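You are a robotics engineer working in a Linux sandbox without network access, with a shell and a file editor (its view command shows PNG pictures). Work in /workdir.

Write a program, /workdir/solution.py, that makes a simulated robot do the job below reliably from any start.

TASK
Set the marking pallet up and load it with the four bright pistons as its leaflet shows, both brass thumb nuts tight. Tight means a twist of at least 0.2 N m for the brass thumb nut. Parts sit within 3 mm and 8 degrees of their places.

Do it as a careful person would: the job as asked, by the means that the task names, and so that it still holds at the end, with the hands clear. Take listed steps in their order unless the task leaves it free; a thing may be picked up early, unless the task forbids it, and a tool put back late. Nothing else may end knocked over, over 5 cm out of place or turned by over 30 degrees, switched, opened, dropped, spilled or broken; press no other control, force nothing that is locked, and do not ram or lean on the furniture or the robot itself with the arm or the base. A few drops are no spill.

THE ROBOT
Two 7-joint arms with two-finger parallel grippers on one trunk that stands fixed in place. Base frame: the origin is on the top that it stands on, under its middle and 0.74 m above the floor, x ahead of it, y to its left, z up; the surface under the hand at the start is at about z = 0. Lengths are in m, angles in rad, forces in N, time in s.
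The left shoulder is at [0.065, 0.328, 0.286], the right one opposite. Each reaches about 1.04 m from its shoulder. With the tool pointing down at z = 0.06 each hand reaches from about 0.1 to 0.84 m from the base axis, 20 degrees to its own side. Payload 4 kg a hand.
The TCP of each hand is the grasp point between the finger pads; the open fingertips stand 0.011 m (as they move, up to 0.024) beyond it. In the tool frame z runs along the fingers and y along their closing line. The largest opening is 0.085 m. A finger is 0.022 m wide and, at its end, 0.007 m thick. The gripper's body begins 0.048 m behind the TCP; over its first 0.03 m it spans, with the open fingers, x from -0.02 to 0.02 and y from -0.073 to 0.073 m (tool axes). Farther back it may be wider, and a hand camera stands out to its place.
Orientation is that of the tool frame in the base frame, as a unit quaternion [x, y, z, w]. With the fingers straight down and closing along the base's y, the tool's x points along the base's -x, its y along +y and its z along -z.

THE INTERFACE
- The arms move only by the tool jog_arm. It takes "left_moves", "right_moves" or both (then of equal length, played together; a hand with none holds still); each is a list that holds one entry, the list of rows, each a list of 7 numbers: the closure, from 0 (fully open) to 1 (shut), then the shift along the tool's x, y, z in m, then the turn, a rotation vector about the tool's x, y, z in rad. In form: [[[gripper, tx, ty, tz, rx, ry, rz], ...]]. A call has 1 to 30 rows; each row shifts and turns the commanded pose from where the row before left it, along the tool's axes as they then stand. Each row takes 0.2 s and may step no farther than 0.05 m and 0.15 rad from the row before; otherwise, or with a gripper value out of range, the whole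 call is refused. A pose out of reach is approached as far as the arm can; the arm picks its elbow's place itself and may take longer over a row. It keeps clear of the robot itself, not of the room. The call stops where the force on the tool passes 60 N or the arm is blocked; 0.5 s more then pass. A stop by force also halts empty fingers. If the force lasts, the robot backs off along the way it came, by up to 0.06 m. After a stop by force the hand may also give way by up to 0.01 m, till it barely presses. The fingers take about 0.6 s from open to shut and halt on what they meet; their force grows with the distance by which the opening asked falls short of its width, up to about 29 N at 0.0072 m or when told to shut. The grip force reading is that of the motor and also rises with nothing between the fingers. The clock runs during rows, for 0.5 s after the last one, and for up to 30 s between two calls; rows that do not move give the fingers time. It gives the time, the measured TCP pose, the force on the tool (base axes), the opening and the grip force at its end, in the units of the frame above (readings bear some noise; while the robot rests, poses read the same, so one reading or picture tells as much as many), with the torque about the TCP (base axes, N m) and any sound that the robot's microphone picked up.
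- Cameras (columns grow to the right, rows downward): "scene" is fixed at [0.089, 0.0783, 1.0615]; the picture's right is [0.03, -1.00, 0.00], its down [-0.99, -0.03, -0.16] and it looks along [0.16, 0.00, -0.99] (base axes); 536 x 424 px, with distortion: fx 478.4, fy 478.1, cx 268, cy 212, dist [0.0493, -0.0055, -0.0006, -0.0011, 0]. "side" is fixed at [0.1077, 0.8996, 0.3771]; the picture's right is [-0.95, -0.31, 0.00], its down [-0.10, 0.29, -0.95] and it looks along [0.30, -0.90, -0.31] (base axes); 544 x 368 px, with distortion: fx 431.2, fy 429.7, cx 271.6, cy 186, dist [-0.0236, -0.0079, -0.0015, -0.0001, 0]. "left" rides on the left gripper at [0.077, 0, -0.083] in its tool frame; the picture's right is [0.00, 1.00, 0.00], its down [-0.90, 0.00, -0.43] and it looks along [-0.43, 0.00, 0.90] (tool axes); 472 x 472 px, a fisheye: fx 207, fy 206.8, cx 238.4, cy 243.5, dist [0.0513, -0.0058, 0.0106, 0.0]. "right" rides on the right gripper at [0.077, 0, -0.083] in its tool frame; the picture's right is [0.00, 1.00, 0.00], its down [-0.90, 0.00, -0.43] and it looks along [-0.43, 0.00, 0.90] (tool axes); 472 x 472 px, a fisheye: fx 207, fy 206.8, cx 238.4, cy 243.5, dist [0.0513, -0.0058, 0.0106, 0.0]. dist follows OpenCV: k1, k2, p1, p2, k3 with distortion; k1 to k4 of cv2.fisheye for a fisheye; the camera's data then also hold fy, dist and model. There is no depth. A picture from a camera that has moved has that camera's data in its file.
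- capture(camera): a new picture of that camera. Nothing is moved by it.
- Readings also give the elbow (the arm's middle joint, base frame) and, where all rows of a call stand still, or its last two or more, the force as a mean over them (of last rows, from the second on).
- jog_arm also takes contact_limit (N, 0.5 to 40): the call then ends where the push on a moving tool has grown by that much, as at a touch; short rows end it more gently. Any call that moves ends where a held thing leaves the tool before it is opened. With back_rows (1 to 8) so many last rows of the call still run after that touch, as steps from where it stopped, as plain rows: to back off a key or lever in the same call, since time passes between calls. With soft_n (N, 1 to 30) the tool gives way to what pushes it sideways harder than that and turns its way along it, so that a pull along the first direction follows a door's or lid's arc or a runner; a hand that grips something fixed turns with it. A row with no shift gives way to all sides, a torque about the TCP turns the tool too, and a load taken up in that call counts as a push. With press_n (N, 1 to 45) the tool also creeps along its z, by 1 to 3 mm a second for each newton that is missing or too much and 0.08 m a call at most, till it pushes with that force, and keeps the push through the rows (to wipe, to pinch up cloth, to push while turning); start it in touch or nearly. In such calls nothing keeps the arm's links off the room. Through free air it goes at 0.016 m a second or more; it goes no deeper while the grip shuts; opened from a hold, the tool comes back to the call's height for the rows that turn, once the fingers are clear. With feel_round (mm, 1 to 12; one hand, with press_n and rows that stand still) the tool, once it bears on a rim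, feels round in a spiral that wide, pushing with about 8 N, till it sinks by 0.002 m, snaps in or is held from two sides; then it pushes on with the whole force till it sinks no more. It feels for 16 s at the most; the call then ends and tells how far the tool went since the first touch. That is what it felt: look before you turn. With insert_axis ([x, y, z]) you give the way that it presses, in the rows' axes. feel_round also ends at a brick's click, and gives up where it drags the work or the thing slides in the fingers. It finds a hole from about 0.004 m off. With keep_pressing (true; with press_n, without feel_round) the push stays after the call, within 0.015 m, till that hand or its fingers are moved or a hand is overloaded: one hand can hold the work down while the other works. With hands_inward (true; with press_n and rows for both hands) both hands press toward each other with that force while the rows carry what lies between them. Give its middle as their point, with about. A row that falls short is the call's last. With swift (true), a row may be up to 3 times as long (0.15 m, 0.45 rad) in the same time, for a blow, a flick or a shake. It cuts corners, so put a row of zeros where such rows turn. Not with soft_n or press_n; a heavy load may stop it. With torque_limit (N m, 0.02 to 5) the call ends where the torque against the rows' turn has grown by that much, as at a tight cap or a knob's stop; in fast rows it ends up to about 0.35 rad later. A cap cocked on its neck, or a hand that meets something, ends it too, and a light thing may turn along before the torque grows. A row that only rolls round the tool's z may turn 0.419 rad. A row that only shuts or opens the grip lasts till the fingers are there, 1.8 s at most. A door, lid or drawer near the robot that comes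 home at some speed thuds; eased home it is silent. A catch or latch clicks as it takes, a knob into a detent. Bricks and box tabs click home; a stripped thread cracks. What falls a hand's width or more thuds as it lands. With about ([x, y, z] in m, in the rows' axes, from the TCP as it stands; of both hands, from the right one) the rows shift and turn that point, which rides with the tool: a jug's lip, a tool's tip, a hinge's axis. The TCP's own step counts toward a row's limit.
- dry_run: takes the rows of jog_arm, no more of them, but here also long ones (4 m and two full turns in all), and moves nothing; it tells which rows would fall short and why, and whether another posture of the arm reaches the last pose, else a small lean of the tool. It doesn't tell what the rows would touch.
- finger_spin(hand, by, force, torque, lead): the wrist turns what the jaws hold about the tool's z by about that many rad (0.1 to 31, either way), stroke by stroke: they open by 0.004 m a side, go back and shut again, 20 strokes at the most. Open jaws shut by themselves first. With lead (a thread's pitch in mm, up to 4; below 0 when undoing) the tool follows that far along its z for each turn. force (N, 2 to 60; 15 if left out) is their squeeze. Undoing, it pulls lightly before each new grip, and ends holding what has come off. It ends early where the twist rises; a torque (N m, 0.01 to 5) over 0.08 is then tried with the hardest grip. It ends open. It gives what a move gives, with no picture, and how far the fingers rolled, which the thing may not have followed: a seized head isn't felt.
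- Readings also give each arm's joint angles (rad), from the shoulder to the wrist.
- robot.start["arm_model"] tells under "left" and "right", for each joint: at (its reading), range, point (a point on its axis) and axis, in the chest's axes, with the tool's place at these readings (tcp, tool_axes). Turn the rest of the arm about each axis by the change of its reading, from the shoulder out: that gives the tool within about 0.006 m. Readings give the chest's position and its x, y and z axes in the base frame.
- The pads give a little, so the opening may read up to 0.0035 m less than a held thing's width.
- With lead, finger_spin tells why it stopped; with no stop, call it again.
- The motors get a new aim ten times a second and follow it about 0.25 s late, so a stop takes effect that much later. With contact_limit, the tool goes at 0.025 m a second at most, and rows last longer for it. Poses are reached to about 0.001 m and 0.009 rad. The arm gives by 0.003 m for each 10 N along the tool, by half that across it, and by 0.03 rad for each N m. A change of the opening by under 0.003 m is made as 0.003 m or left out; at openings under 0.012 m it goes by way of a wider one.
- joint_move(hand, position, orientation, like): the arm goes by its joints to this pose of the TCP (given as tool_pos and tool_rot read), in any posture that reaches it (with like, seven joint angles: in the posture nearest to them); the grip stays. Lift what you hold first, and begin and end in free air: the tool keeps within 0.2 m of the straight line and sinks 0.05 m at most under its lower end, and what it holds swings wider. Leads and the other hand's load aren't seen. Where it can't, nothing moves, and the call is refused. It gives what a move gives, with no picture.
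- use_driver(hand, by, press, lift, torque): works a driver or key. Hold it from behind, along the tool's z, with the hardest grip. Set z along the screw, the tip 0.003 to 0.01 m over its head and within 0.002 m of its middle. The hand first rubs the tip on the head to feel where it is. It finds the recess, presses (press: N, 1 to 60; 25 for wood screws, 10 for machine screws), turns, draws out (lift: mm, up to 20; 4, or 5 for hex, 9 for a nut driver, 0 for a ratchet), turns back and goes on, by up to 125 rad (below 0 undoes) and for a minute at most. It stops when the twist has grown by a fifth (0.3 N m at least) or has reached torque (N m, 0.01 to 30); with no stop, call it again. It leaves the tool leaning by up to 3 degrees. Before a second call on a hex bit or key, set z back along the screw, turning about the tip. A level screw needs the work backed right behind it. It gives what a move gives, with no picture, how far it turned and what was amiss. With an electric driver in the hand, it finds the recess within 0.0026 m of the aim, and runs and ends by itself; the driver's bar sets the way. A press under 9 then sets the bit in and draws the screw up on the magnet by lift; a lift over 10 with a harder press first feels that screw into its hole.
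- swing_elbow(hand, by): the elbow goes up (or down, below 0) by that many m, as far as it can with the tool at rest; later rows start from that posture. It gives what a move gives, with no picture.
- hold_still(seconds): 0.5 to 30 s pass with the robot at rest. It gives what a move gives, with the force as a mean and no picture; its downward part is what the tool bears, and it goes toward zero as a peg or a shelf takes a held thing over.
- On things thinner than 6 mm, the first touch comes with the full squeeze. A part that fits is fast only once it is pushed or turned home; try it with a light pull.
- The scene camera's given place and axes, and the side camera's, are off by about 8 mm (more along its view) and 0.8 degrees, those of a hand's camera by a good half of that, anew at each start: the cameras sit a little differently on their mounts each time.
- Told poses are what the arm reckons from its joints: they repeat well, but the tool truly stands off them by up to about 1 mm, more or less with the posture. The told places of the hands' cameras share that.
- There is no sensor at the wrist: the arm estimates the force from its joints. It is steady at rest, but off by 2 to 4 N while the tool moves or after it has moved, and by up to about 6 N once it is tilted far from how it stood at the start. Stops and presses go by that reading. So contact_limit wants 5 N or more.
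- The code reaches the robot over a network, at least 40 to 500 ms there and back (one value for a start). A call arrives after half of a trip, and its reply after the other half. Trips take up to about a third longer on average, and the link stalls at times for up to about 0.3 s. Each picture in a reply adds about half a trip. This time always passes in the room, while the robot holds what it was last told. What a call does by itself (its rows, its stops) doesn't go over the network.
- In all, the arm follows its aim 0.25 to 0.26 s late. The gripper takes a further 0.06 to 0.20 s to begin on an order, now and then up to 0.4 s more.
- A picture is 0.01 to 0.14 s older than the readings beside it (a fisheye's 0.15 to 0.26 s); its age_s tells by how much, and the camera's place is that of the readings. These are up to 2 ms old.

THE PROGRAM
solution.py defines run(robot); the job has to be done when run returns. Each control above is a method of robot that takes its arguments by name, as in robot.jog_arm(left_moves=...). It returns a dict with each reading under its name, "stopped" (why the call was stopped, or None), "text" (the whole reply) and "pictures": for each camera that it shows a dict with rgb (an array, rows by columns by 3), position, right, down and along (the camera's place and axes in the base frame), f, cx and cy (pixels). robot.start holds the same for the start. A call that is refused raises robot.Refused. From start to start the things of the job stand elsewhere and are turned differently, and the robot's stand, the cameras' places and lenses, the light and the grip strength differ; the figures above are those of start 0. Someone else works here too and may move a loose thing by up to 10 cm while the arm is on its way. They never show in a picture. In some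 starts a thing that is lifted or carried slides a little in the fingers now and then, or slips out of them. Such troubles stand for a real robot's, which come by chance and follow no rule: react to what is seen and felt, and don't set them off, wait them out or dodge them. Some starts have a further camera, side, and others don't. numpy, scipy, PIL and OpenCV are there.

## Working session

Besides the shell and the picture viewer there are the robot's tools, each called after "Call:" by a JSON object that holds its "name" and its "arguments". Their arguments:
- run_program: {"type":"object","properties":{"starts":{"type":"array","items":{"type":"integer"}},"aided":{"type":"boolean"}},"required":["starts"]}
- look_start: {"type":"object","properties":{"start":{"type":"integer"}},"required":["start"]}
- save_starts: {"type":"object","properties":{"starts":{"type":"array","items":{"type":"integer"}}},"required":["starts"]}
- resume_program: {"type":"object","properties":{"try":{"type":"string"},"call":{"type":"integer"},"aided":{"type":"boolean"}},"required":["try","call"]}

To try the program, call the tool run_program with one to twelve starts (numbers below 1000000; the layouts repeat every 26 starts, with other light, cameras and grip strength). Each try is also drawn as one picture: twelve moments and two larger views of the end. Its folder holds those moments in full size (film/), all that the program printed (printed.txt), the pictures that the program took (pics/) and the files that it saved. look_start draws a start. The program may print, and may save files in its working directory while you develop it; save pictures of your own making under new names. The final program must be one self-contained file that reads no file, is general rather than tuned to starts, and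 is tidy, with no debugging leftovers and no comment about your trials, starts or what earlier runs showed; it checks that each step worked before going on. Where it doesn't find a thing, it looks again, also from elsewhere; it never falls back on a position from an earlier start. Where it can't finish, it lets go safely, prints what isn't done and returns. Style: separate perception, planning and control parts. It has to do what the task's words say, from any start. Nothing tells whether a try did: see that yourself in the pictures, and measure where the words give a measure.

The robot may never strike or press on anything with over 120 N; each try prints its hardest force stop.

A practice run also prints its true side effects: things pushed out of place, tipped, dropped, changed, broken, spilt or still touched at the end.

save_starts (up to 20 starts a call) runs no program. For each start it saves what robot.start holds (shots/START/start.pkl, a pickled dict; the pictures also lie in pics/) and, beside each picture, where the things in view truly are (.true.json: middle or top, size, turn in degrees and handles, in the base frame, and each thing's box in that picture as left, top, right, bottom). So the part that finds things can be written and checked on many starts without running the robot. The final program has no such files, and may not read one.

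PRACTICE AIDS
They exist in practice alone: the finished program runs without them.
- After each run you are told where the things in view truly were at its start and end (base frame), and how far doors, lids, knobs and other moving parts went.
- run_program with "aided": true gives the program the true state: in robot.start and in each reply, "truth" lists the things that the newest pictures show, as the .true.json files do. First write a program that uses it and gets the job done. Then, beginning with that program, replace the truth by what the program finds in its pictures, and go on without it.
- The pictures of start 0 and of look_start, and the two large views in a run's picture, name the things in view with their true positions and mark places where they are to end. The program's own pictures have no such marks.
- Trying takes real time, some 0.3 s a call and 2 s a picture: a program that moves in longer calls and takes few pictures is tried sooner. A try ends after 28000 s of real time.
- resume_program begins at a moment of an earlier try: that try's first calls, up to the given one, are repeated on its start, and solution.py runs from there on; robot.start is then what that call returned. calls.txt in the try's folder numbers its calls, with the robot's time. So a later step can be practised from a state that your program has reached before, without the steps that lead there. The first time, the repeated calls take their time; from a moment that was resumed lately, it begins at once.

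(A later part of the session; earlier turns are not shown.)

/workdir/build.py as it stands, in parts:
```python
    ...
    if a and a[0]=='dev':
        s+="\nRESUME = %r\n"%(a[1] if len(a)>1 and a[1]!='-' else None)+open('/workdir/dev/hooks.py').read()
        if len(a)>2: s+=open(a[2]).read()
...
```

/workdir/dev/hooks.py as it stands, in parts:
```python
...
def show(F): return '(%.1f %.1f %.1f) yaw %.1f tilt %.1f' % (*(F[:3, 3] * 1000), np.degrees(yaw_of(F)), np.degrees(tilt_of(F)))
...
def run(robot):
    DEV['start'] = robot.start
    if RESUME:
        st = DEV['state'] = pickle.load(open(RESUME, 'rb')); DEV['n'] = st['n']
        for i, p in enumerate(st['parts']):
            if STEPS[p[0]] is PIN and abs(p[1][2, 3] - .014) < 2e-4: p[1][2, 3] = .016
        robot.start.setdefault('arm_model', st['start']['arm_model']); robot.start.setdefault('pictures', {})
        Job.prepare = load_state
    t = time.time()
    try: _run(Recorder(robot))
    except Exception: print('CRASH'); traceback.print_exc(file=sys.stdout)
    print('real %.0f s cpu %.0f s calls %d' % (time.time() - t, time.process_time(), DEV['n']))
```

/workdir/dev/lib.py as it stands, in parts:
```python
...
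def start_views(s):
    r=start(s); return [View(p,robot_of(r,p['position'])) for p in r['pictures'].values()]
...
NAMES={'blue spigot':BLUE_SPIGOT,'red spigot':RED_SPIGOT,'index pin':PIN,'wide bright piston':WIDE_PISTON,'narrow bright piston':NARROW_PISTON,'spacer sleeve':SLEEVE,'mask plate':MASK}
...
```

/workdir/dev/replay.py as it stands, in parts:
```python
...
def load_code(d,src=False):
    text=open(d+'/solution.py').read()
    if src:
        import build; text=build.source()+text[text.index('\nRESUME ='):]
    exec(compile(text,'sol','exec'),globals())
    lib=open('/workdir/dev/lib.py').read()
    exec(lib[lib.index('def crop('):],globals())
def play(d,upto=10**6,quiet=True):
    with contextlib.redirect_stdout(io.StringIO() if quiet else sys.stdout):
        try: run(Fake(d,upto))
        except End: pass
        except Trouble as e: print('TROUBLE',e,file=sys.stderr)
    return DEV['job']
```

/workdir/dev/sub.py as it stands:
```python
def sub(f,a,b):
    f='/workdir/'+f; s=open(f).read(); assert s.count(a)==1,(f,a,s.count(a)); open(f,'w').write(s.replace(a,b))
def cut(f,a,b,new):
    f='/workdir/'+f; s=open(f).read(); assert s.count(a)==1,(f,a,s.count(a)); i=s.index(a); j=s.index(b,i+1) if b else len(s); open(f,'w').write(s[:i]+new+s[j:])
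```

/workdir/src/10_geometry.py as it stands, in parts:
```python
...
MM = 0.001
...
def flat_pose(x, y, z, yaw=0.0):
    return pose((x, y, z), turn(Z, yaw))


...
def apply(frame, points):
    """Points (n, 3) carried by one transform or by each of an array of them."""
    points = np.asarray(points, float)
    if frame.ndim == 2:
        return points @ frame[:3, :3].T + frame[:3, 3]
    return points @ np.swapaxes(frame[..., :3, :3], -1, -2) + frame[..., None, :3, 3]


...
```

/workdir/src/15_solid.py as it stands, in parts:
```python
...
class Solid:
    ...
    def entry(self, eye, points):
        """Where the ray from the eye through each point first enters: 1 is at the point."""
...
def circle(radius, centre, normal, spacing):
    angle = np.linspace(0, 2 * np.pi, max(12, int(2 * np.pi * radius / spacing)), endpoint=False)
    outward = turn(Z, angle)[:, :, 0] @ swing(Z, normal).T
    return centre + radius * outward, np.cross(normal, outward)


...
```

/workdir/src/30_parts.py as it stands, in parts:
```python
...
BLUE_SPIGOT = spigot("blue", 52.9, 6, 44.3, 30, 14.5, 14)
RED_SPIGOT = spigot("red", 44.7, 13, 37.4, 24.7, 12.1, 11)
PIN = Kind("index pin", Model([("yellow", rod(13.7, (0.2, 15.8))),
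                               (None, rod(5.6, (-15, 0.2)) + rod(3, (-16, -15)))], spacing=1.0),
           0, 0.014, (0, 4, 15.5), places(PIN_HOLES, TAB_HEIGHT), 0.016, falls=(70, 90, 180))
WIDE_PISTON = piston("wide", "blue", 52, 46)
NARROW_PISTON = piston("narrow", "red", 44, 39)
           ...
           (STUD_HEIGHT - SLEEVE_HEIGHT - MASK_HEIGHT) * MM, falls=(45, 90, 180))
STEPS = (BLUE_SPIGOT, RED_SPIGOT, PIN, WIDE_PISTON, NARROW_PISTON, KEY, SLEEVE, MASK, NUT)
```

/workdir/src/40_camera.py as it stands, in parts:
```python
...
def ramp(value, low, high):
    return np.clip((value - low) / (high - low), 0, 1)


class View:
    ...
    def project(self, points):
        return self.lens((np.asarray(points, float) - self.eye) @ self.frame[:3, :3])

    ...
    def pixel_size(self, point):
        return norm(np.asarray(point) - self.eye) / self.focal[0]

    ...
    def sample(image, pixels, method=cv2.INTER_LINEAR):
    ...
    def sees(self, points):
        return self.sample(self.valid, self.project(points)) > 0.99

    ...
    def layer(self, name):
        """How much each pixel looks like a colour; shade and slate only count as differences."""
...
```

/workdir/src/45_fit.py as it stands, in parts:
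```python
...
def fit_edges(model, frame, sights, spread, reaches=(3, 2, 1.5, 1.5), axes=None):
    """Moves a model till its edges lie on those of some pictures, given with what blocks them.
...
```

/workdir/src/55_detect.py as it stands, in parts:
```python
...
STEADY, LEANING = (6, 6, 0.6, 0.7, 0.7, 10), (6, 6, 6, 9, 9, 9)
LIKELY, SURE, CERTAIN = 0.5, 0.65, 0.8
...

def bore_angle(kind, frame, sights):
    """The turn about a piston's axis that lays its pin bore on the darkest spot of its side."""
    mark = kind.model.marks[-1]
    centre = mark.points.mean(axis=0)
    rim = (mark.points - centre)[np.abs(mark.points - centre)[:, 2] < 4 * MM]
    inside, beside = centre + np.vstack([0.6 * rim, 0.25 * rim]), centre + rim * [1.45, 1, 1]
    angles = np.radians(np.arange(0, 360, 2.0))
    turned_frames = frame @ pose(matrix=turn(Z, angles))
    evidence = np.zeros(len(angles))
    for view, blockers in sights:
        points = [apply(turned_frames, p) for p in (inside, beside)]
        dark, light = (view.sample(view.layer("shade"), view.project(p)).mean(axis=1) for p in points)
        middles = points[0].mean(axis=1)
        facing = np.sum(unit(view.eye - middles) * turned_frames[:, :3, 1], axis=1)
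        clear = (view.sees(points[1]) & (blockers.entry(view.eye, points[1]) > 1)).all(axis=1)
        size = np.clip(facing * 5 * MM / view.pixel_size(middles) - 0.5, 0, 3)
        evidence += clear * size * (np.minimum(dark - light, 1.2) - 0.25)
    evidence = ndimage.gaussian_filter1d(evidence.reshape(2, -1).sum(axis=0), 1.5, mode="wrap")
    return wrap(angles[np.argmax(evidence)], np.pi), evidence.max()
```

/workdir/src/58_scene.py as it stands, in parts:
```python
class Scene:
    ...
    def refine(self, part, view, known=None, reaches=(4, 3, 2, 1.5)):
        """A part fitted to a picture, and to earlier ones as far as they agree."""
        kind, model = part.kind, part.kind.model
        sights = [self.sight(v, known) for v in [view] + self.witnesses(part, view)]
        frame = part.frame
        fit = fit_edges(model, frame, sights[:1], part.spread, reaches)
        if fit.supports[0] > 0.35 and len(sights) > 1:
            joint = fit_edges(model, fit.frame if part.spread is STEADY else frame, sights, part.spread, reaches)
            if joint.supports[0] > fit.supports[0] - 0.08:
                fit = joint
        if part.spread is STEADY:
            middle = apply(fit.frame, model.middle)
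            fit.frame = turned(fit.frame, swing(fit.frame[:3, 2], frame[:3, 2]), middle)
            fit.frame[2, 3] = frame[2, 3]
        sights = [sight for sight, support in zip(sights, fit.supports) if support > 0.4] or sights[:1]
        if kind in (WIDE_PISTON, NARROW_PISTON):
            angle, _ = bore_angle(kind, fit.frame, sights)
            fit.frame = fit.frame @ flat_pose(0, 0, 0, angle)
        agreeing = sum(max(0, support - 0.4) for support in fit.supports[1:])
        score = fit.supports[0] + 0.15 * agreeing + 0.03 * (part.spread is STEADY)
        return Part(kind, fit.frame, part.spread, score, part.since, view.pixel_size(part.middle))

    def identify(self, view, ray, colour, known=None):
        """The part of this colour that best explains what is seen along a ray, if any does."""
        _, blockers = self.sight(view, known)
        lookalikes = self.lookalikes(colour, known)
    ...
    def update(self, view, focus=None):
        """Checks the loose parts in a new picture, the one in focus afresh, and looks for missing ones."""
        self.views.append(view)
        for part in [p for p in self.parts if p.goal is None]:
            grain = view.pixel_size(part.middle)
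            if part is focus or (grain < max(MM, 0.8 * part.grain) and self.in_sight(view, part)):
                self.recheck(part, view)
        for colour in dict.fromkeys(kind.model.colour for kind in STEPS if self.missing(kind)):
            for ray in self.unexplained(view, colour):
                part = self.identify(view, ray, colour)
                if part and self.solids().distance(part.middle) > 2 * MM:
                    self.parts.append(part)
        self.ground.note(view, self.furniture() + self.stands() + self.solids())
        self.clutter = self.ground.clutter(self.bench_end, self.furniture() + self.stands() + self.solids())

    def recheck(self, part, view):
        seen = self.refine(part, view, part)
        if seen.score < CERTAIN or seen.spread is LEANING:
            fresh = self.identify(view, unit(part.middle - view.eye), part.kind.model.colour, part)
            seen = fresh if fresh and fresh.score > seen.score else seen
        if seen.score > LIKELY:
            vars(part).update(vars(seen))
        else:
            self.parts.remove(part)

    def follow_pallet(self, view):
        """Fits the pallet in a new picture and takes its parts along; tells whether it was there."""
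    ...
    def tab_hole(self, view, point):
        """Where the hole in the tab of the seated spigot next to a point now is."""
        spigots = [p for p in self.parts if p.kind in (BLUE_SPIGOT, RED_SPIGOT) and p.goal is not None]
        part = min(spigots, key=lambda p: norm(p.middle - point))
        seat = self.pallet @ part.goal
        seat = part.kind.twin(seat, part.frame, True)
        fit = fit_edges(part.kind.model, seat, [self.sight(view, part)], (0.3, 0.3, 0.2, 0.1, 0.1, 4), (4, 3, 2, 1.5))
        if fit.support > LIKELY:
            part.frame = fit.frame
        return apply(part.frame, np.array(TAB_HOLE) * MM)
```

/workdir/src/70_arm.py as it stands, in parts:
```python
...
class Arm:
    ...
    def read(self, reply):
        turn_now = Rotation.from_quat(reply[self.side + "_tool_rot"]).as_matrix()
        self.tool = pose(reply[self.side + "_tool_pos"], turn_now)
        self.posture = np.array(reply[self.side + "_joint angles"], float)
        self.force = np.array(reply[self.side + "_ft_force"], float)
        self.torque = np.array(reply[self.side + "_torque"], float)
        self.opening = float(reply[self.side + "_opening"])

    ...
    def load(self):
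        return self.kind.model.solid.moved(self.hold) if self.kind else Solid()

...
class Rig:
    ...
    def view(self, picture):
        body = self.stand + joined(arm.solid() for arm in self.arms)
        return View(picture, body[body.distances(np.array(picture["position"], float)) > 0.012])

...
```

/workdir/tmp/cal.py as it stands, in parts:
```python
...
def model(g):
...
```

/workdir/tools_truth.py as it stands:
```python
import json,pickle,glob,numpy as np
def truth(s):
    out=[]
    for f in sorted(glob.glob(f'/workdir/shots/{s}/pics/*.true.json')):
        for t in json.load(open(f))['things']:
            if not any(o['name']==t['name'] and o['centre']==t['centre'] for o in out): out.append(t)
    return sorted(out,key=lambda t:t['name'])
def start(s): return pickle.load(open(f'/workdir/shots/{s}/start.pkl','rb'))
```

```bash
cd /workdir && cut -c1-230 runs/015_start17/printed.txt | head -150
```

```text
== STATE 151 index pin
== PICK index pin (493.8 -31.2 16.0) yaw -0.1 tilt 0.0 sc 0.93 gr 1.48 S left cost 0.6 pitch 0 goal 0.7s
  #152 l joint  [494.3 -31.1 114.3] e F[-1.4  0.2 -0.2] op 22.9 t 284 
  #153 l jog_a  [494.1 -31.1 114.4] e[0.3 0.1 0.2] F[-1.3  0.5 -0.6] op 39.6 t 285 
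  #154 capture
     focus index pin (493.0 -31.3 16.0) yaw -0.5 tilt 0.0 sc 0.97 gr 0.91 S d [-0.9 -0.   0. ] r [-0.   0.  -0.4]
  #155 l jog_a  [493.  -31.2 114.3] e[0.  0.1 0.1] F[-0.4  0.5 -0.4] op 39.6 t 286 
  #156 l jog_a {'contact_limit': 9} [492.9 -31.3  43.8] e[-0.1 -0.  -0.4] F[-0.4  0.7  1.8] op 39.6 t 289 
  #157 capture
     focus index pin (493.1 -30.6 16.0) yaw -0.6 tilt 0.0 sc 0.82 gr 0.61 S d [0.2 0.7 0. ] r [-0.   0.  -0.1]
  #158 l jog_a  [492.9 -31.2  43.7] e[-0.1  0.1 -0.5] F[-0.5  0.7  1.8] op 14.1 t 291 
  #159 l jog_a  [493.5 -31.2 164.4] e[0.5 0.1 0.2] F[-0.2 -1.8 -0.3] op 14.1 t 293 
== PUT (432.8 101.5 24.0) yaw 77.3 tilt 0.0 cost 0.6
  #160 l joint  [433.9 101.2 164.2] e F[ 0.5 -0.9  0. ] op 14.1 t 297 
  #161 l jog_a  [433.9 101.1 163.9] e[ 0.5 -0.4  0.1] F[ 0.6 -0.8  0.1] op 14.1 t 298 
  #162 capture
     held sup 0.70 n 50 shift [-0.1 -0.5  0.4] rot [-0.1 -0.2  0. ]
     pallet sup 0.66 n 183 d [ 0.8 -0.1  0.3] r [ 0. -0.  0.]
  #163 l jog_a  [433.  101.1 164.1] e[-0.4  0.4  0.3] F[ 0.4 -0.1  0.8] op 14.1 t 299 
  #164 l jog_a  [433.  101.   75.2] e[-0.4  0.3 -0. ] F[-1.3  0.4  1.4] op 14.1 t 302 
  #165 capture
     held sup 0.72 n 47 shift [0.  0.2 0.3] rot [-0.1  0.2  0. ]
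     pallet sup 0.63 n 140 d [0.5 0.  0.2] r [ 0.1 -0.  -0.1]
     tab hole off by [ 0.3  0.3 -0.4]
  #166 l jog_a  [433.9 100.9  70.1] e[ 0.1  0.1 -0.4] F[-0.5 -0.5  1.5] op 14.1 t 302 
  #167 l jog_a {'contact_limit': 8.0} [433.7 101.1  63.8] e[-0.1  0.3 -0.2] F[ 0.5 -0.3  2.2] op 14.1 t 304 
  #168 l jog_a  [433.7 101.1  63.9] e[ 0.3  0.5 -0.1] F[ 0.4 -0.2  2.2] op 14.1 t 305 
  #169 l jog_a {'contact_limit': 8.0} [433.5 101.1  51.4] e[0.1 0.5 0.9] F[-0.3 -0.3  4.2] op 14.1 t 307 
  #170 l jog_a  [433.  100.8  50.4] e[-0.4  0.2 -0.1] F[-0.2 -0.3  1.6] op 22.9 t 308 
  #171 l jog_a  [433.9 100.4 100.8] e[ 0.5 -0.2  0.3] F[-0.8 -0.2 -1.2] op 22.9 t 310 
  #172 capture
     seated index pin (432.9 100.9 23.5) yaw 77.4 tilt 0.1 sc 0.78 gr 0.85 S vs release d [ 0.1 -0.1 -0.5] r [-0.   0.1 -0. ] vs goal d [ 0.  -0.2 -0.5] r [-0.   0.1 -0. ]
     pallet sup 0.66 n 150 d [ 0.1 -0.1  0.3] r [ 0. -0. -0.]
  #173 l jog_a  [433.2 101.  164.6] e[-0.2  0.4  0.8] F[-0.3 -0.7 -0.4] op 22.9 t 311 
== STATE 173 index pin
== PICK index pin (423.6 427.9 16.0) yaw 0.0 tilt 0.0 sc 0.83 gr 1.39 S left cost 0.8 pitch 0 goal 0.4s
  #174 l joint  [423.4 427.8 114.4] e F[ 0.5 -0.3  0.2] op 22.9 t 314 
  #175 l jog_a  [423.4 428.2 114.4] e[-0.2  0.3  0.2] F[ 0.3 -0.3  0.2] op 40.0 t 315 
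  #176 capture
     focus index pin (423.7 428.4 16.0) yaw -0.1 tilt 0.0 sc 0.86 gr 0.91 S d [0.2 0.4 0. ] r [-0.  -0.  -0.1]
  #177 l jog_a  [423.4 428.2 114.4] e[-0.3 -0.2  0.2] F[ 0.3 -0.3  0.2] op 40.0 t 316 
  #178 l jog_a {'contact_limit': 9} [424.  428.2  43.9] e[ 0.3 -0.2 -0.3] F[-0.3  1.   1.8] op 40.0 t 320 
  #179 capture
     focus index pin (423.9 428.3 16.0) yaw 0.2 tilt 0.0 sc 0.81 gr 0.62 S d [ 0.1 -0.1  0. ] r [0.  0.  0.3]
  #180 l jog_a  [423.8 428.2  43.6] e[ 0.1 -0.2 -0.6] F[-0.2  1.1  1.7] op 14.1 t 322 
  #181 l jog_a  [423.6 428.6 163.8] e[-0.1  0.2 -0.4] F[-0.4  0.5 -0.7] op 14.1 t 324 
== PUT (435.9 20.8 24.0) yaw -87.7 tilt 0.0 cost 0.8
  #182 l joint  [435.6  20.8 164. ] e F[-0.4  2.  -0.2] op 14.1 t 327 
  #183 l jog_a  [435.9  21.1 164.1] e[0.1 0.3 0.2] F[-0.4  1.9 -0.2] op 14.1 t 328 
  #184 capture
     held sup 0.64 n 47 shift [-0.2 -0.5 -0.6] rot [-0.  -0.6  0. ]
     pallet sup 0.64 n 177 d [-0.1 -0.   0.2] r [ 0.   0.  -0.1]
  #185 l jog_a  [436.   20.2 164. ] e[ 0.2 -0.2  0.1] F[-0.2  1.4  0.4] op 14.1 t 329 
  #186 l jog_a  [436.   20.5  74.1] e[ 0.2  0.1 -0.2] F[1.  1.5 2.1] op 14.1 t 331 
  #187 capture
     held sup 0.59 n 47 shift [-0.1  0.1  0.2] rot [-0.  -0.1  0. ]
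     pallet sup 0.62 n 140 d [ 0.1 -0.3  0.3] r [-0. -0.  0.]
     tab hole off by [ 0.2  0.6 -0.4]
  #188 l jog_a  [436.   21.4  69.9] e[0.1 0.4 0.4] F[0.9 0.7 1.6] op 14.1 t 332 
  #189 l jog_a {'contact_limit': 8.0} [436.3  20.6  63. ] e[ 0.4 -0.4  0. ] F[-0.7  1.3  1.2] op 14.1 t 334 
  #190 l jog_a  [436.3  20.6  63.3] e[0.6 0.2 0.3] F[-0.7  1.3  1.2] op 14.1 t 335 
  #191 l jog_a {'contact_limit': 8.0} [436.2  20.7  51.7] e[0.5 0.3 2.2] F[-1.7  0.5  4.6] op 14.1 t 337 
  #192 l jog_a  [436.1  21.   49.4] e[ 0.4  0.6 -0.1] F[-0.1 -0.2  1.9] op 22.9 t 338 
  #193 l jog_a  [436.7  20.4  99.9] e[1.  0.  0.4] F[-1.   0.3 -1.5] op 22.9 t 339 
  #194 capture
     seated index pin (435.6 20.9 23.5) yaw -87.6 tilt 0.0 sc 0.75 gr 0.85 S vs release d [-0.1 -0.1 -0.5] r [ 0. -0.  0.] vs goal d [ 0.1  0.1 -0.5] r [-0.  0.  0.]
     pallet sup 0.64 n 168 d [-0.2 -0.1 -0. ] r [-0. -0. -0.]
  #195 l jog_a  [436.2  20.4 164.9] e[0.5 0.  1. ] F[-0.3  1.3  0.3] op 22.9 t 341 
== STATE 195 wide piston
== PICK wide piston (291.8 -190.8 -0.0) yaw 56.3 tilt 0.0 sc 1.04 gr 1.43 S left cost 0.2 pitch 0 goal 0.4s
  #196 l joint  [ 291.6 -190.7  119.3] e F[-0.2  0.8  0.5] op 22.9 t 343 
  #197 l jog_a  [ 291.3 -190.8  119.2] e[-0.5 -0.  -0.1] F[-0.2  0.8  0.5] op 78.4 t 345 
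  #198 capture
     + wide piston (264.9 -369.7 0.0) yaw 24.0 tilt 0.0 sc 0.79 gr 1.11 S
     focus wide piston (292.2 -190.9 -0.0) yaw 52.3 tilt 0.0 sc 0.89 gr 0.83 S d [ 0.1 -0.4 -0. ] r [-0. -0. -4.]
  #199 l jog_a  [ 292.5 -190.6  119.3] e[0.3 0.3 0. ] F[-0.8  0.3  0.4] op 78.4 t 347 
  #200 l jog_a {'contact_limit': 9} [ 292.5 -190.7   48.6] e[ 0.3  0.2 -0.7] F[0.  0.1 1.3] op 78.4 t 350 
  #201 capture
     focus wide piston (292.2 -191.0 -0.0) yaw 54.9 tilt 0.0 sc 0.91 gr 0.55 S d [-0.1 -0.1 -0. ] r [0.  0.  2.6]
  #202 l jog_a  [ 292.4 -191.    49. ] e[ 0.2 -0.1 -0.3] F[0.2 0.4 1.1] op 52.2 t 353 
  #203 l jog_a  [ 291.9 -190.9  169.7] e[-0.3 -0.   0.4] F[-0.4  0.9 -2.3] op 52.2 t 355 
== PUT (393.7 19.2 24.0) yaw 92.3 tilt 0.0 cost 0.2
  #204 l joint  [393.7  19.5 168.9] e F[-0.8 -1.1  0.1] op 52.2 t 357 
  #205 l jog_a  [393.5  18.8 168.6] e[-0.3 -0.4  0. ] F[-0.7 -1.1  0.1] op 52.2 t 358 
  #206 capture
     held sup 0.82 n 249 shift [ 0.2 -0.5 -0. ] rot [ 0.2 -0.7  0. ]
     pallet sup 0.90 n 216 d [0.  0.  0.1] r [-0.1 -0.  -0. ]
  #207 l jog_a  [393.8  18.2 168.7] e[ 0.2 -0.5  0.1] F[-0.2 -0.4 -0.3] op 52.2 t 359 
  #208 l jog_a  [393.3  18.8  97.5] e[-0.3  0.1 -0.1] F[-0.2  0.3  0.8] op 52.2 t 361 
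  #209 capture
     held sup 0.73 n 249 shift [-0.1  0.  -0.1] rot [ 0.1  0.1 -0. ]
     pallet sup 0.82 n 224 d [-0.2 -0.3  0.2] r [ 0.   0.  -0.1]
  #210 l jog_a  [393.2  18.7  93.1] e[-0.4 -0.1  0.6] F[ 0.2 -0.1  1.1] op 52.2 t 362 
  #211 l jog_a {'contact_limit': 8.0} [394.4  18.2  73. ] e[ 0.8 -0.6  2.5] F[-0.4  1.5  5.6] op 52.2 t 364 
  #212 l jog_a  [394.3  18.2  72.9] e[ 0.7 -0.6  2.4] F[-0.1  0.7  1.8] op 61.1 t 366 
  #213 l jog_a  [393.3  18.5 120.8] e[-0.3 -0.3  0.3] F[-0.9  0.4 -0.4] op 61.4 t 368 
  #214 capture
     seated wide piston (393.6 18.9 24.3) yaw 92.3 tilt 0.7 sc 0.74 gr 0.94 S vs release d [-0.4 -0.   0.3] r [ 0.6 -0.4  0.1] vs goal d [-0.4 -0.   0.3] r [ 0.6 -0.4  0.1]
     pallet sup 0.85 n 267 d [0.  0.  0.2] r [-0.  0.  0.]
  #215 l jog_a  [393.4  19.5 169.2] e[-0.2  0.7  0.6] F[-1.6  0.5 -1.1] op 61.4 t 369 
== STATE 215 wide piston
== PICK wide piston (264.9 -369.7 0.0) yaw 24.0 tilt 0.0 sc 0.79 gr 1.11 S left cost 0.6 pitch 8 goal 0.6s
  #216 l joint  [ 259.9 -359.1  117.9] e F[1.2 1.5 1.2] op 61.1 t 373 
  #217 l jog_a  [ 259.9 -359.2  118.2] e[-0.4  0.  -0.3] F[1.2 1.1 1.1] op 78.4 t 374 
  #218 capture
     focus wide piston (264.7 -370.0 0.0) yaw 68.0 tilt 0.0 sc 0.76 gr 0.83 S d [-0.3 -0.2 -0. ] r [-0. -0. 44.]
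== STATE 218 wide piston
== PICK wide piston (264.7 -370.0 0.0) yaw 68.0 tilt 0.0 sc 0.76 gr 0.83 S left cost 1.1 pitch 8 goal 1.9s
  #219 l joint  [ 255.5 -362.5  118.5] e F[-0.7 -0.7 -0.1] op 78.4 t 379 
  #220 l jog_a  [ 255.6 -362.7  118.8] e[0.  0.4 0.3] F[-0.6 -0.7 -0.1] op 78.4 t 380 
  #221 capture
     focus wide piston (264.8 -369.9 0.0) yaw 21.5 tilt 0.0 sc 0.84 gr 0.83 S d [ 0.1 -0.1  0. ] r [  0.   -0.  -46.6]
== STATE 221 wide piston
== PICK wide piston (264.8 -369.9 0.0) yaw 21.5 tilt 0.0 sc 0.84 gr 0.83 S left cost 0.4 pitch 8 goal 0.1s
  #222 l joint  [ 260.3 -359.9  119.2] e F[-0.4  0.3  0.3] op 78.4 t 383 
  #223 l jog_a  [ 260.4 -359.6  118.6] e[-0.3 -0.4  0.1] F[-0.5  0.5  0.8] op 78.4 t 384 
  #224 capture
     focus wide piston (264.8 -370.0 0.0) yaw 67.2 tilt 0.0 sc 0.72 gr 0.84 S d [-0. -0.  0.] r [-0.  -0.  45.7]
== STATE 224 wide piston
found no way to grip the wide piston
== STATE 224 wide piston
found no way to grip the wide piston
== STATE 224 wide piston
found no way to grip the wide piston
not done: wide piston
real 73 s cpu 10 s calls 224
```

View /workdir/runs/015_start17/film.png

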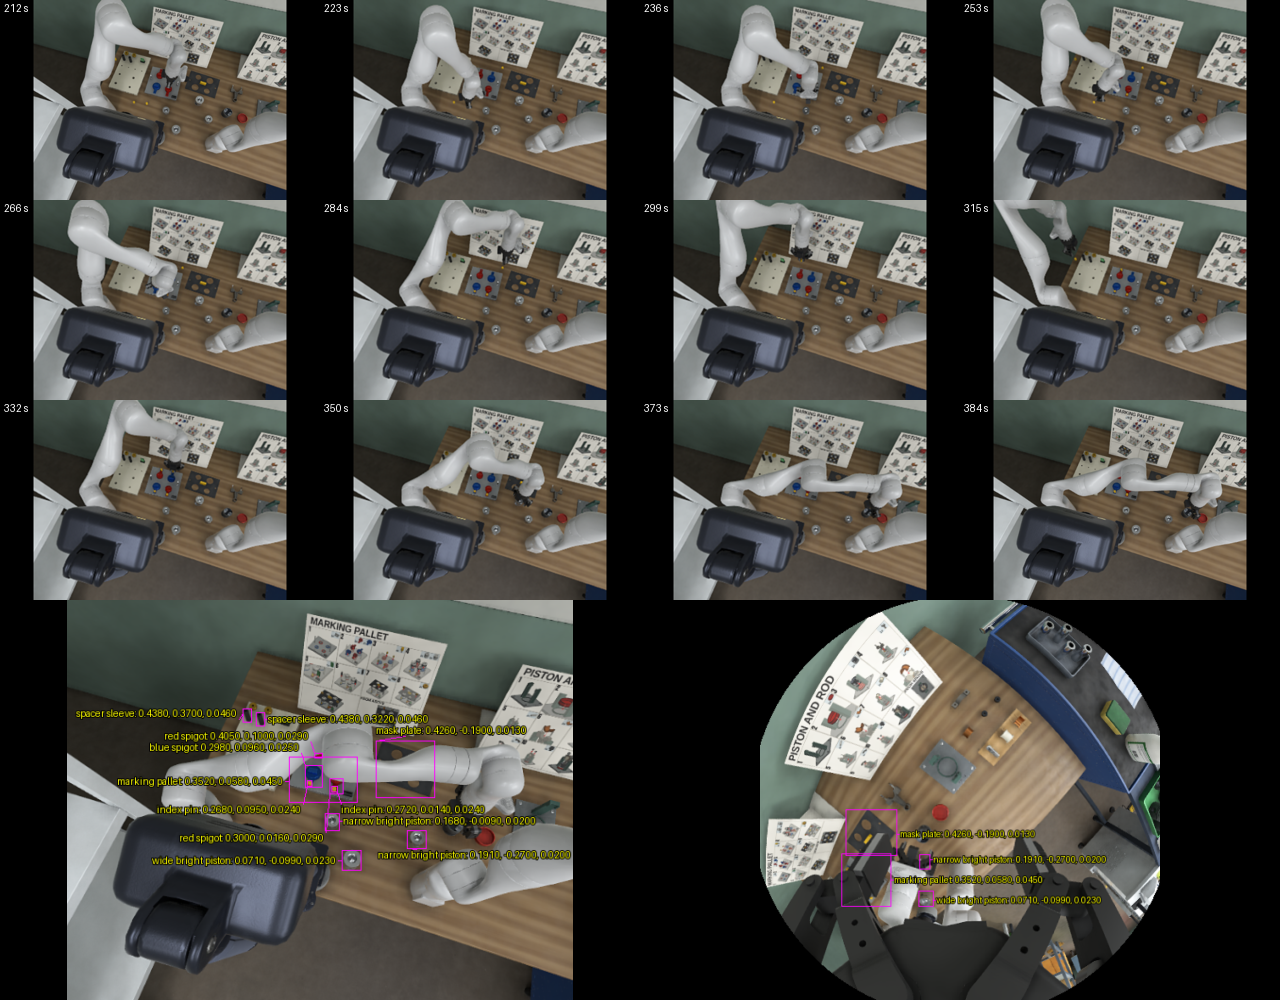

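```bash
cd /workdir && ls runs/015_start17/pics | tail -30; cat tmp/r.py | head -40
```

```text
196_left.json
196_left.png
203_left.json
203_left.png
208_left.json
208_left.png
211_left.json
211_left.png
216_left.json
216_left.png
219_left.json
219_left.png
227_left.json
227_left.png
231_left.json
231_left.png
235_left.json
235_left.png
240_left.json
240_left.png
243_left.json
243_left.png
248_left.json
248_left.png
253_left.json
253_left.png
256_left.json
256_left.png
259_left.json
259_left.png
exec(open('dev/replay.py').read())
d='runs/014_start17'; load_code(d,True)
j=play(d,upto=200,quiet=False)
```

```bash
cd /workdir && python3 -c "
import cv2,numpy as np
d='runs/015_start17/pics/'
ims=[cv2.resize(cv2.imread(d+n+'_left.png'),None,fx=1.6,fy=1.6,interpolation=cv2.INTER_CUBIC) for n in ('231','253')]
cv2.imwrite('tmp/v.png',np.hstack(ims))"
```

```text
(no output)
```

View /workdir/tmp/v.png

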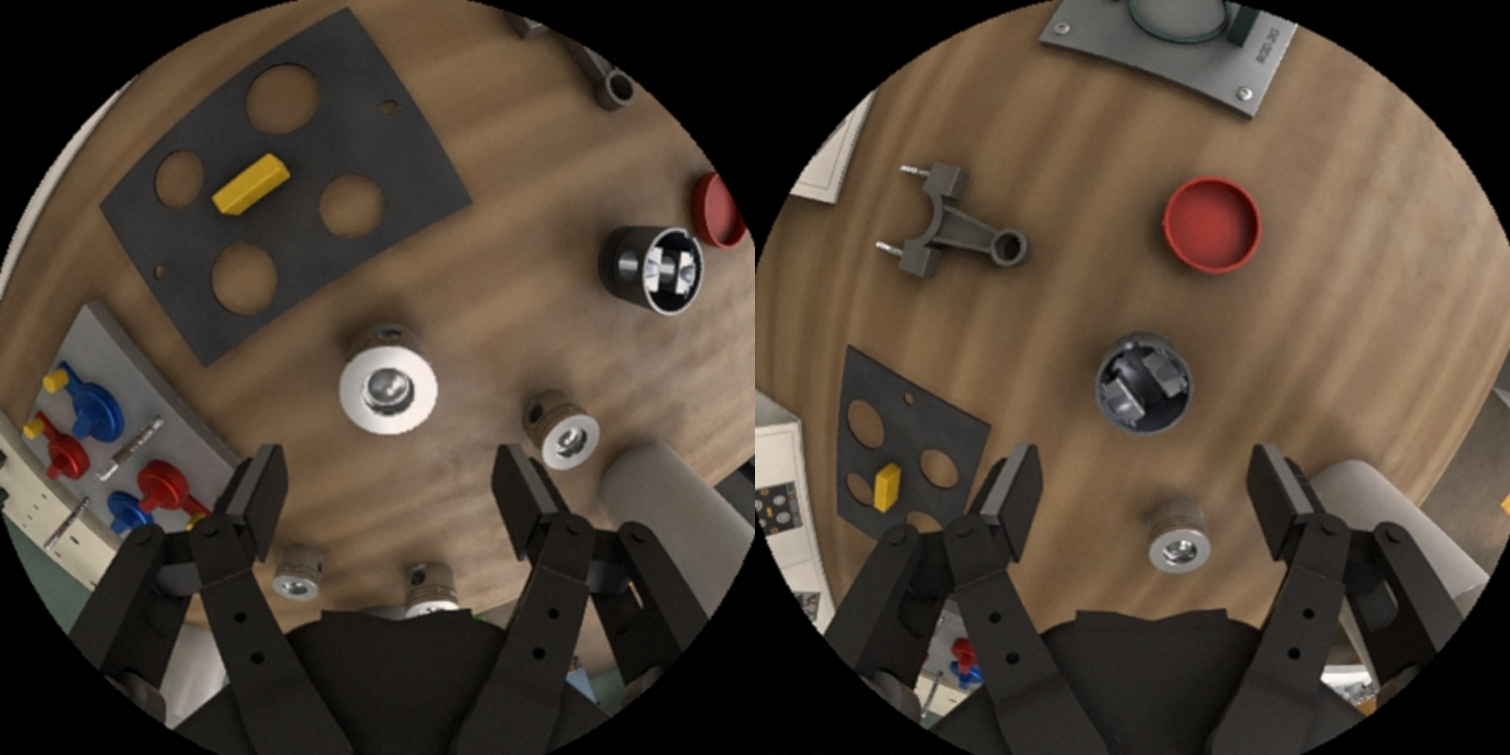

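```bash
cd /workdir && python3 -c "
import cv2,numpy as np,glob
ims=[]
for s in range(0,26,2):
    f=sorted(glob.glob(f'shots/{s}/pics/*right.png'))[0]
    im=cv2.imread(f)[20:330,:]
    cv2.putText(im,str(s),(5,25),0,.8,(255,255,255),2); ims.append(im)
ims=ims[:12]
cv2.imwrite('tmp/v.png',np.vstack([np.hstack(ims[i:i+4]) for i in range(0,12,4)]))"; sed -n '/SURVEY/,/STATE/p' runs/012_start17/printed.txt | cut -c1-150; python3 -c "
from tools_truth import *
for t in truth(17): print(t['name'],t['centre'],t.get('tilt'))"
```

```text
== SURVEY
     blue spigot (325.3 262.3 20.0) yaw -0.2 tilt 0.0 sc 0.81 gr 1.41 S
     blue spigot (244.6 419.8 9.8) yaw 110.0 tilt 26.5 sc 0.84 gr 1.42 L
     index pin (161.9 198.4 14.0) yaw 0.0 tilt 0.0 sc 0.92 gr 1.32 S
     index pin (177.9 119.6 14.0) yaw -0.6 tilt 0.0 sc 0.82 gr 1.17 S
     index pin (493.8 -31.2 14.0) yaw -0.1 tilt 0.0 sc 0.93 gr 1.48 S
     index pin (423.6 427.9 14.0) yaw 0.0 tilt 0.0 sc 0.83 gr 1.39 S
     key (460.5 243.4 20.0) yaw 85.4 tilt 0.0 sc 0.88 gr 1.38 S
     mask plate (425.9 -189.9 0.0) yaw 86.4 tilt 0.0 sc 0.92 gr 2.13 S
     narrow piston (168.3 -8.9 -0.0) yaw -28.1 tilt 0.0 sc 0.94 gr 1.17 S
     narrow piston (190.8 -269.8 0.0) yaw -55.9 tilt 0.0 sc 0.86 gr 1.97 S
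     red spigot (254.7 263.6 20.0) yaw -0.1 tilt 0.0 sc 0.86 gr 1.27 S
     red spigot (117.5 133.1 11.6) yaw -15.6 tilt 12.2 sc 0.85 gr 1.33 L
     spacer sleeve (438.1 322.0 20.0) yaw -1.5 tilt 0.0 sc 1.08 gr 1.13 S
     spacer sleeve (438.1 370.3 20.0) yaw 0.1 tilt 0.0 sc 0.89 gr 1.18 S
     thumb nut (485.9 313.6 20.0) yaw 0.1 tilt 0.0 sc 0.97 gr 1.20 S
     thumb nut (486.0 369.7 20.0) yaw 0.4 tilt 0.0 sc 0.91 gr 1.25 S
     wide piston (71.2 -98.9 -0.0) yaw -87.9 tilt 0.0 sc 0.90 gr 2.19 S
     wide piston (291.8 -190.8 -0.0) yaw 56.3 tilt 0.0 sc 1.04 gr 1.43 S
== STATE 23 blue spigot
blue spigot [0.256, 0.426, 0.016] 26
blue spigot [0.325, 0.251, 0.027] 0
index pin [0.179, 0.119, 0.016] 0
index pin [0.424, 0.428, 0.016] 0
index pin [0.162, 0.198, 0.016] 0
index pin [0.493, -0.031, 0.016] 0
marking pallet [0.352, 0.058, 0.045] 0
mask plate [0.426, -0.19, 0.013] 0
narrow bright piston [0.168, -0.009, 0.02] 0
narrow bright piston [0.191, -0.27, 0.02] 0
red spigot [0.255, 0.249, 0.031] 0
red spigot [0.113, 0.117, 0.018] 12
spacer sleeve [0.438, 0.37, 0.046] 0
spacer sleeve [0.438, 0.322, 0.046] 0
wide bright piston [0.292, -0.191, 0.023] 0
wide bright piston [0.071, -0.099, 0.023] 0
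```

View /workdir/tmp/v.png

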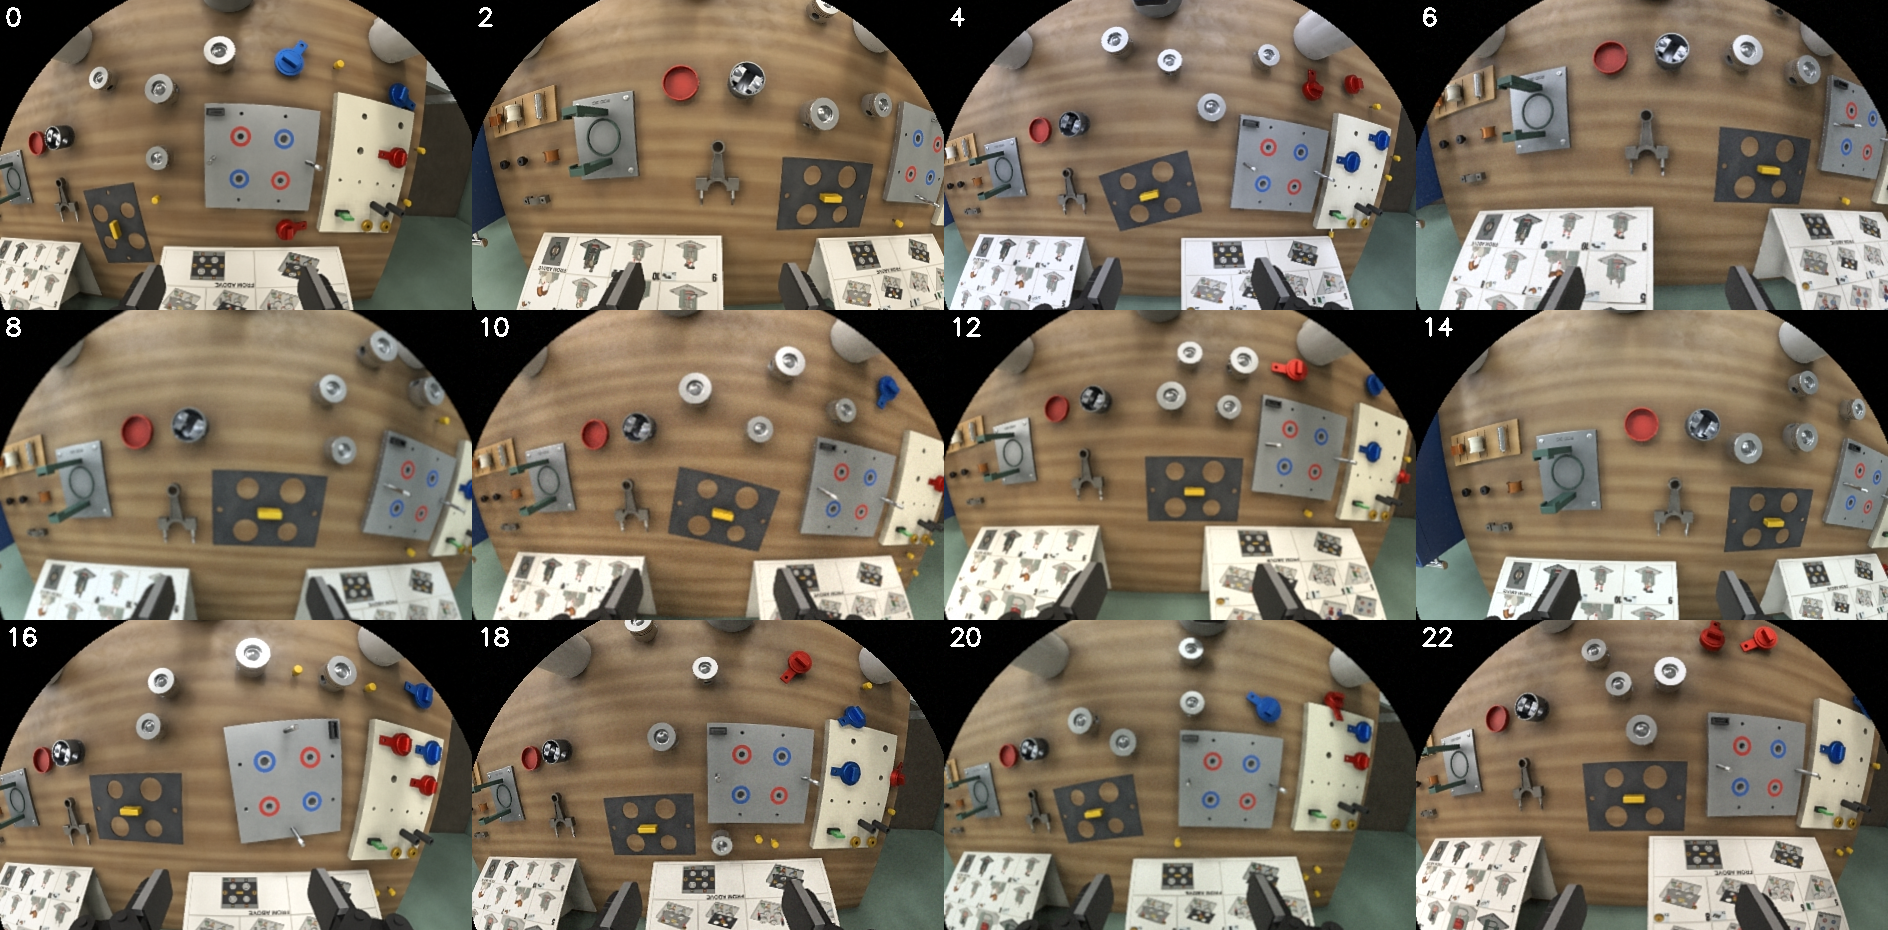

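```bash
cd /workdir && cat > tmp/e.py <<'EOF'
exec(open('dev/sub.py').read())
sub('src/55_detect.py','''def bore_angle(''','''def crown_share(kind, frame, view, blockers):
    """How much of a piston's crown, round its bowl, is evenly light."""
    points = apply(frame, circle(0.38 * kind.width, kind.model.middle, Z, 4 * MM)[0])
    clear = view.sees(points) & (blockers.entry(view.eye, points) > 1)
    return (view.sample(view.layer("grey"), view.project(points[clear])).sum() + 1) / (clear.sum() + 1)


def bore_angle(''')
sub('src/58_scene.py','''        sights = [sight for sight, support in zip(sights, fit.supports) if support > 0.4] or sights[:1]
        if kind in (WIDE_PISTON, NARROW_PISTON):
            angle, _ = bore_angle(kind, fit.frame, sights)
            fit.frame = fit.frame @ flat_pose(0, 0, 0, angle)
        agreeing = sum(max(0, support - 0.4) for support in fit.supports[1:])
        score = fit.supports[0] + 0.15 * agreeing + 0.03 * (part.spread is STEADY)
''','''        agreeing = sum(max(0, support - 0.4) for support in fit.supports[1:])
        score = fit.supports[0] + 0.15 * agreeing + 0.03 * (part.spread is STEADY)
        if kind in PISTONS:
            score *= ramp(crown_share(kind, fit.frame, *sights[0]), 0.4, 0.8)
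            sights = [sight for sight, support in zip(sights, fit.supports) if support > 0.4] or sights[:1]
            fit.frame = fit.frame @ flat_pose(0, 0, 0, bore_angle(kind, fit.frame, sights)[0])
''')
sub('src/30_parts.py','''STEPS = (''','''SPIGOTS, PISTONS = (BLUE_SPIGOT, RED_SPIGOT), (WIDE_PISTON, NARROW_PISTON)
STEPS = (''')
sub('src/58_scene.py','''p.kind in (BLUE_SPIGOT, RED_SPIGOT)''','''p.kind in SPIGOTS''')
sub('src/58_scene.py','''                self.recheck(part, view)
''','''                self.recheck(part, view, part is focus)
''')
sub('src/58_scene.py','''    def recheck(self, part, view):
''','''    def recheck(self, part, view, in_focus):
        """A part that a passing picture doesn't confirm is doubted at first, and forgotten the next time."""
''')
sub('src/58_scene.py','''            vars(part).update(vars(seen))
        else:
''','''            vars(part).update(vars(seen))
        elif part.score > SURE and not in_focus:
            part.score = SURE
        else:
''')
sub('dev/hooks.py','''        for i, p in enumerate(st['parts']):
            if STEPS[p[0]] is PIN and abs(p[1][2, 3] - .014) < 2e-4: p[1][2, 3] = .016
''','')
EOF
python3 tmp/e.py && cat > tmp/t.py <<'EOF'
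exec(open('dev/lib.py').read())
# crown shares of true and false pistons in the start pictures
for s in range(0,26):
    V=[v for v in start_views(s) if v.fisheye]; out=[]
    for t in truth(s):
        if 'piston' in t['name']:
            k=NAMES[t['name']]
            for v in V:
                F=flat_pose(*t['centre'][:2],0)
                if v.sees(apply(F,k.model.middle)) and v.blockers.entry(v.eye,apply(F,k.model.middle))>1 and v.pixel_size(F[:3,3])<.0022:
                    f=fit_edges(k.model,F,[(v,v.blockers)],(10,10,3,1,1,1),(6,4,3,2))
                    if f.support>.6: out.append(crown_share(k,f.frame,v,v.blockers))
    print(s,np.round(out,2))
EOF
python3 tmp/t.py
```

```text
0 [1. 1. 1.]
1 [1. 1. 1. 1.]
2 [1.]
3 []
4 [1. 1.]
5 [1. 1.]
6 [1.]
7 [1. 1.]
8 [1.]
9 [1.]
10 [1. 1. 1.]
11 [1. 1. 1.]
12 [1. 1.]
13 [1.]
14 [1.]
15 [1. 1. 1.]
16 [1. 1. 1. 1.]
17 [1. 1. 1. 1.]
18 [1. 1.]
19 [1. 1.]
20 [1. 1.]
21 [1.]
22 [1. 1. 1.]
23 []
24 []
25 [1. 1.]
```

```bash
cd /workdir && sed -i 's/\*sights\[0\]), 0.4, 0.8)/*sights[0]), 0.55, 0.9)/' src/58_scene.py && python3 - <<'EOF'
import pickle,numpy as np
st=pickle.load(open('runs/015_start17/state_195.pkl','rb'))
for p in st['parts']: print(p[0],p[1][:3,3].round(3),p[2:])
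EOF
cat > tmp/r.py <<'EOF'
exec(open('dev/replay.py').read())
d='runs/015_start17'; load_code(d,True)
f0=crown_share
def crown_share(k,F,v,b):
    r=f0(k,F,v,b); print('        crown',k.name,show(F),'%.2f'%r); return r
j=play(d,upto=202,quiet=False)
EOF
python3 tmp/r.py | tail -32 | cut -c1-160
```

```text
8 [0.486 0.314 0.02 ] (True, np.float64(1.0074182807144243), np.float64(0.0009790618605115004), [])
7 [ 0.426 -0.19   0.   ] (True, np.float64(0.8013680503456913), np.float64(0.0010682505933323405), [])
4 [ 0.168 -0.009 -0.   ] (True, np.float64(0.8915880020683239), np.float64(0.0007899265922959086), [])
3 [ 0.071 -0.099 -0.   ] (True, np.float64(0.8995454618705223), np.float64(0.0021882277420833983), [])
3 [ 0.292 -0.191 -0.   ] (True, np.float64(1.0412008477675372), np.float64(0.001426904924526068), [])
5 [0.46  0.243 0.02 ] (True, np.float64(0.8843999466061803), np.float64(0.0008746896411321081), [])
6 [0.438 0.322 0.02 ] (True, np.float64(1.1439831648299081), np.float64(0.0008487118913158537), [])
4 [ 0.191 -0.27   0.   ] (True, np.float64(0.8608990207324098), np.float64(0.0019651684755600464), [])
8 [0.486 0.37  0.02 ] (True, np.float64(0.909997242169083), np.float64(0.0012479112259495219), [])
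6 [0.438 0.37  0.02 ] (True, np.float64(0.9224758556540814), np.float64(0.0009769538832083988), [])
0 [0.31  0.097 0.018] (True, np.float64(0.7659476671251438), np.float64(0.0008926562506676837), [0])
0 [0.394 0.019 0.018] (True, np.float64(0.7862624616795718), np.float64(0.0008929341628543126), [1])
1 [0.391 0.099 0.018] (True, np.float64(0.835952335107001), np.float64(0.0008838617490660427), [1])
1 [0.314 0.016 0.018] (True, np.float64(0.7374556894413055), np.float64(0.0009212817305095121), [0])
2 [0.271 0.014 0.024] (True, np.float64(0.8610697033238818), np.float64(0.0008340086317436401), [1])
2 [0.268 0.094 0.024] (True, np.float64(0.9213334975638893), np.float64(0.0007857681349682199), [0])
2 [0.433 0.101 0.024] (True, np.float64(0.7782724766246725), np.float64(0.0008541952516139177), [2])
2 [0.436 0.021 0.024] (True, np.float64(0.7500977862647401), np.float64(0.0008512191788947396), [3])
  #198 capture
        crown wide piston (70.2 -97.8 -0.0) yaw -87.8 tilt 0.0 0.53
        crown wide piston (70.3 -97.9 -0.0) yaw 0.0 tilt 0.0 0.53
        crown narrow piston (65.8 -98.4 0.0) yaw -6.7 tilt 0.0 0.71
        crown wide piston (-3.3 -63.2 46.0) yaw 6.5 tilt 180.0 0.69
        crown narrow piston (0.5 -63.3 39.0) yaw 174.9 tilt 180.0 0.73
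        crown wide piston (292.2 -190.9 -0.0) yaw 56.3 tilt 0.0 1.00
        crown narrow piston (191.1 -269.8 0.0) yaw -55.8 tilt 0.0 1.00
        crown wide piston (264.9 -369.7 0.0) yaw -0.0 tilt 0.0 0.30
        crown wide piston (216.9 -370.1 16.4) yaw 74.3 tilt 91.6 0.78
        crown wide piston (312.2 -385.6 26.6) yaw -100.1 tilt 97.9 0.65
        crown wide piston (233.2 -346.4 24.2) yaw 28.7 tilt 99.3 0.63
        crown wide piston (275.0 -431.7 17.9) yaw -151.8 tilt 91.0 0.71
        crown narrow piston (249.6 -396.9 39.0) yaw 175.1 tilt 180.0 0.48
        crown narrow piston (224.3 -363.2 5.7) yaw 68.5 tilt 87.2 0.92
        crown narrow piston (303.2 -384.7 22.1) yaw -104.4 tilt 99.3 0.73
        crown narrow piston (285.0 -334.2 24.3) yaw -24.3 tilt 84.4 0.45
        crown wide piston (244.6 -338.8 36.0) yaw 22.4 tilt 105.7 0.57
        crown wide piston (248.4 -454.9 4.2) yaw -172.3 tilt 91.9 0.61
        crown narrow piston (227.0 -433.6 39.0) yaw -3.1 tilt 180.0 0.64
        crown wide piston (217.0 -369.9 16.6) yaw 74.1 tilt 91.7 0.78
        crown wide piston (312.8 -385.0 27.6) yaw -99.8 tilt 98.6 0.64
        crown narrow piston (232.4 -353.5 24.2) yaw 72.7 tilt 94.2 0.77
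        crown narrow piston (307.7 -375.9 24.1) yaw -106.5 tilt 85.2 0.85
        crown narrow piston (258.3 -380.2 39.0) yaw 178.3 tilt 180.0 0.46
     focus wide piston (292.2 -190.9 -0.0) yaw 52.3 tilt 0.0 sc 0.89 gr 0.83 S d [ 0.1 -0.4 -0. ] r [-0. -0. -4.]
  #199 l jog_a  [ 292.5 -190.6  119.3] e[0.3 0.3 0. ] F[-0.8  0.3  0.4] op 78.4 t 347 
  #200 l jog_a {'contact_limit': 9} [ 292.5 -190.7   48.6] e[ 0.3  0.2 -0.7] F[0.  0.1 1.3] op 78.4 t 350 
  #201 capture
        crown wide piston (292.2 -191.0 -0.0) yaw 52.9 tilt 0.0 1.00
     focus wide piston (292.2 -191.0 -0.0) yaw 54.9 tilt 0.0 sc 0.91 gr 0.55 S d [-0.1 -0.1 -0. ] r [0.  0.  2.6]
  #202 l jog_a  [ 292.4 -191.    49. ] e[ 0.2 -0.1 -0.3] F[0.2 0.4 1.1] op 52.2 t 353 
```

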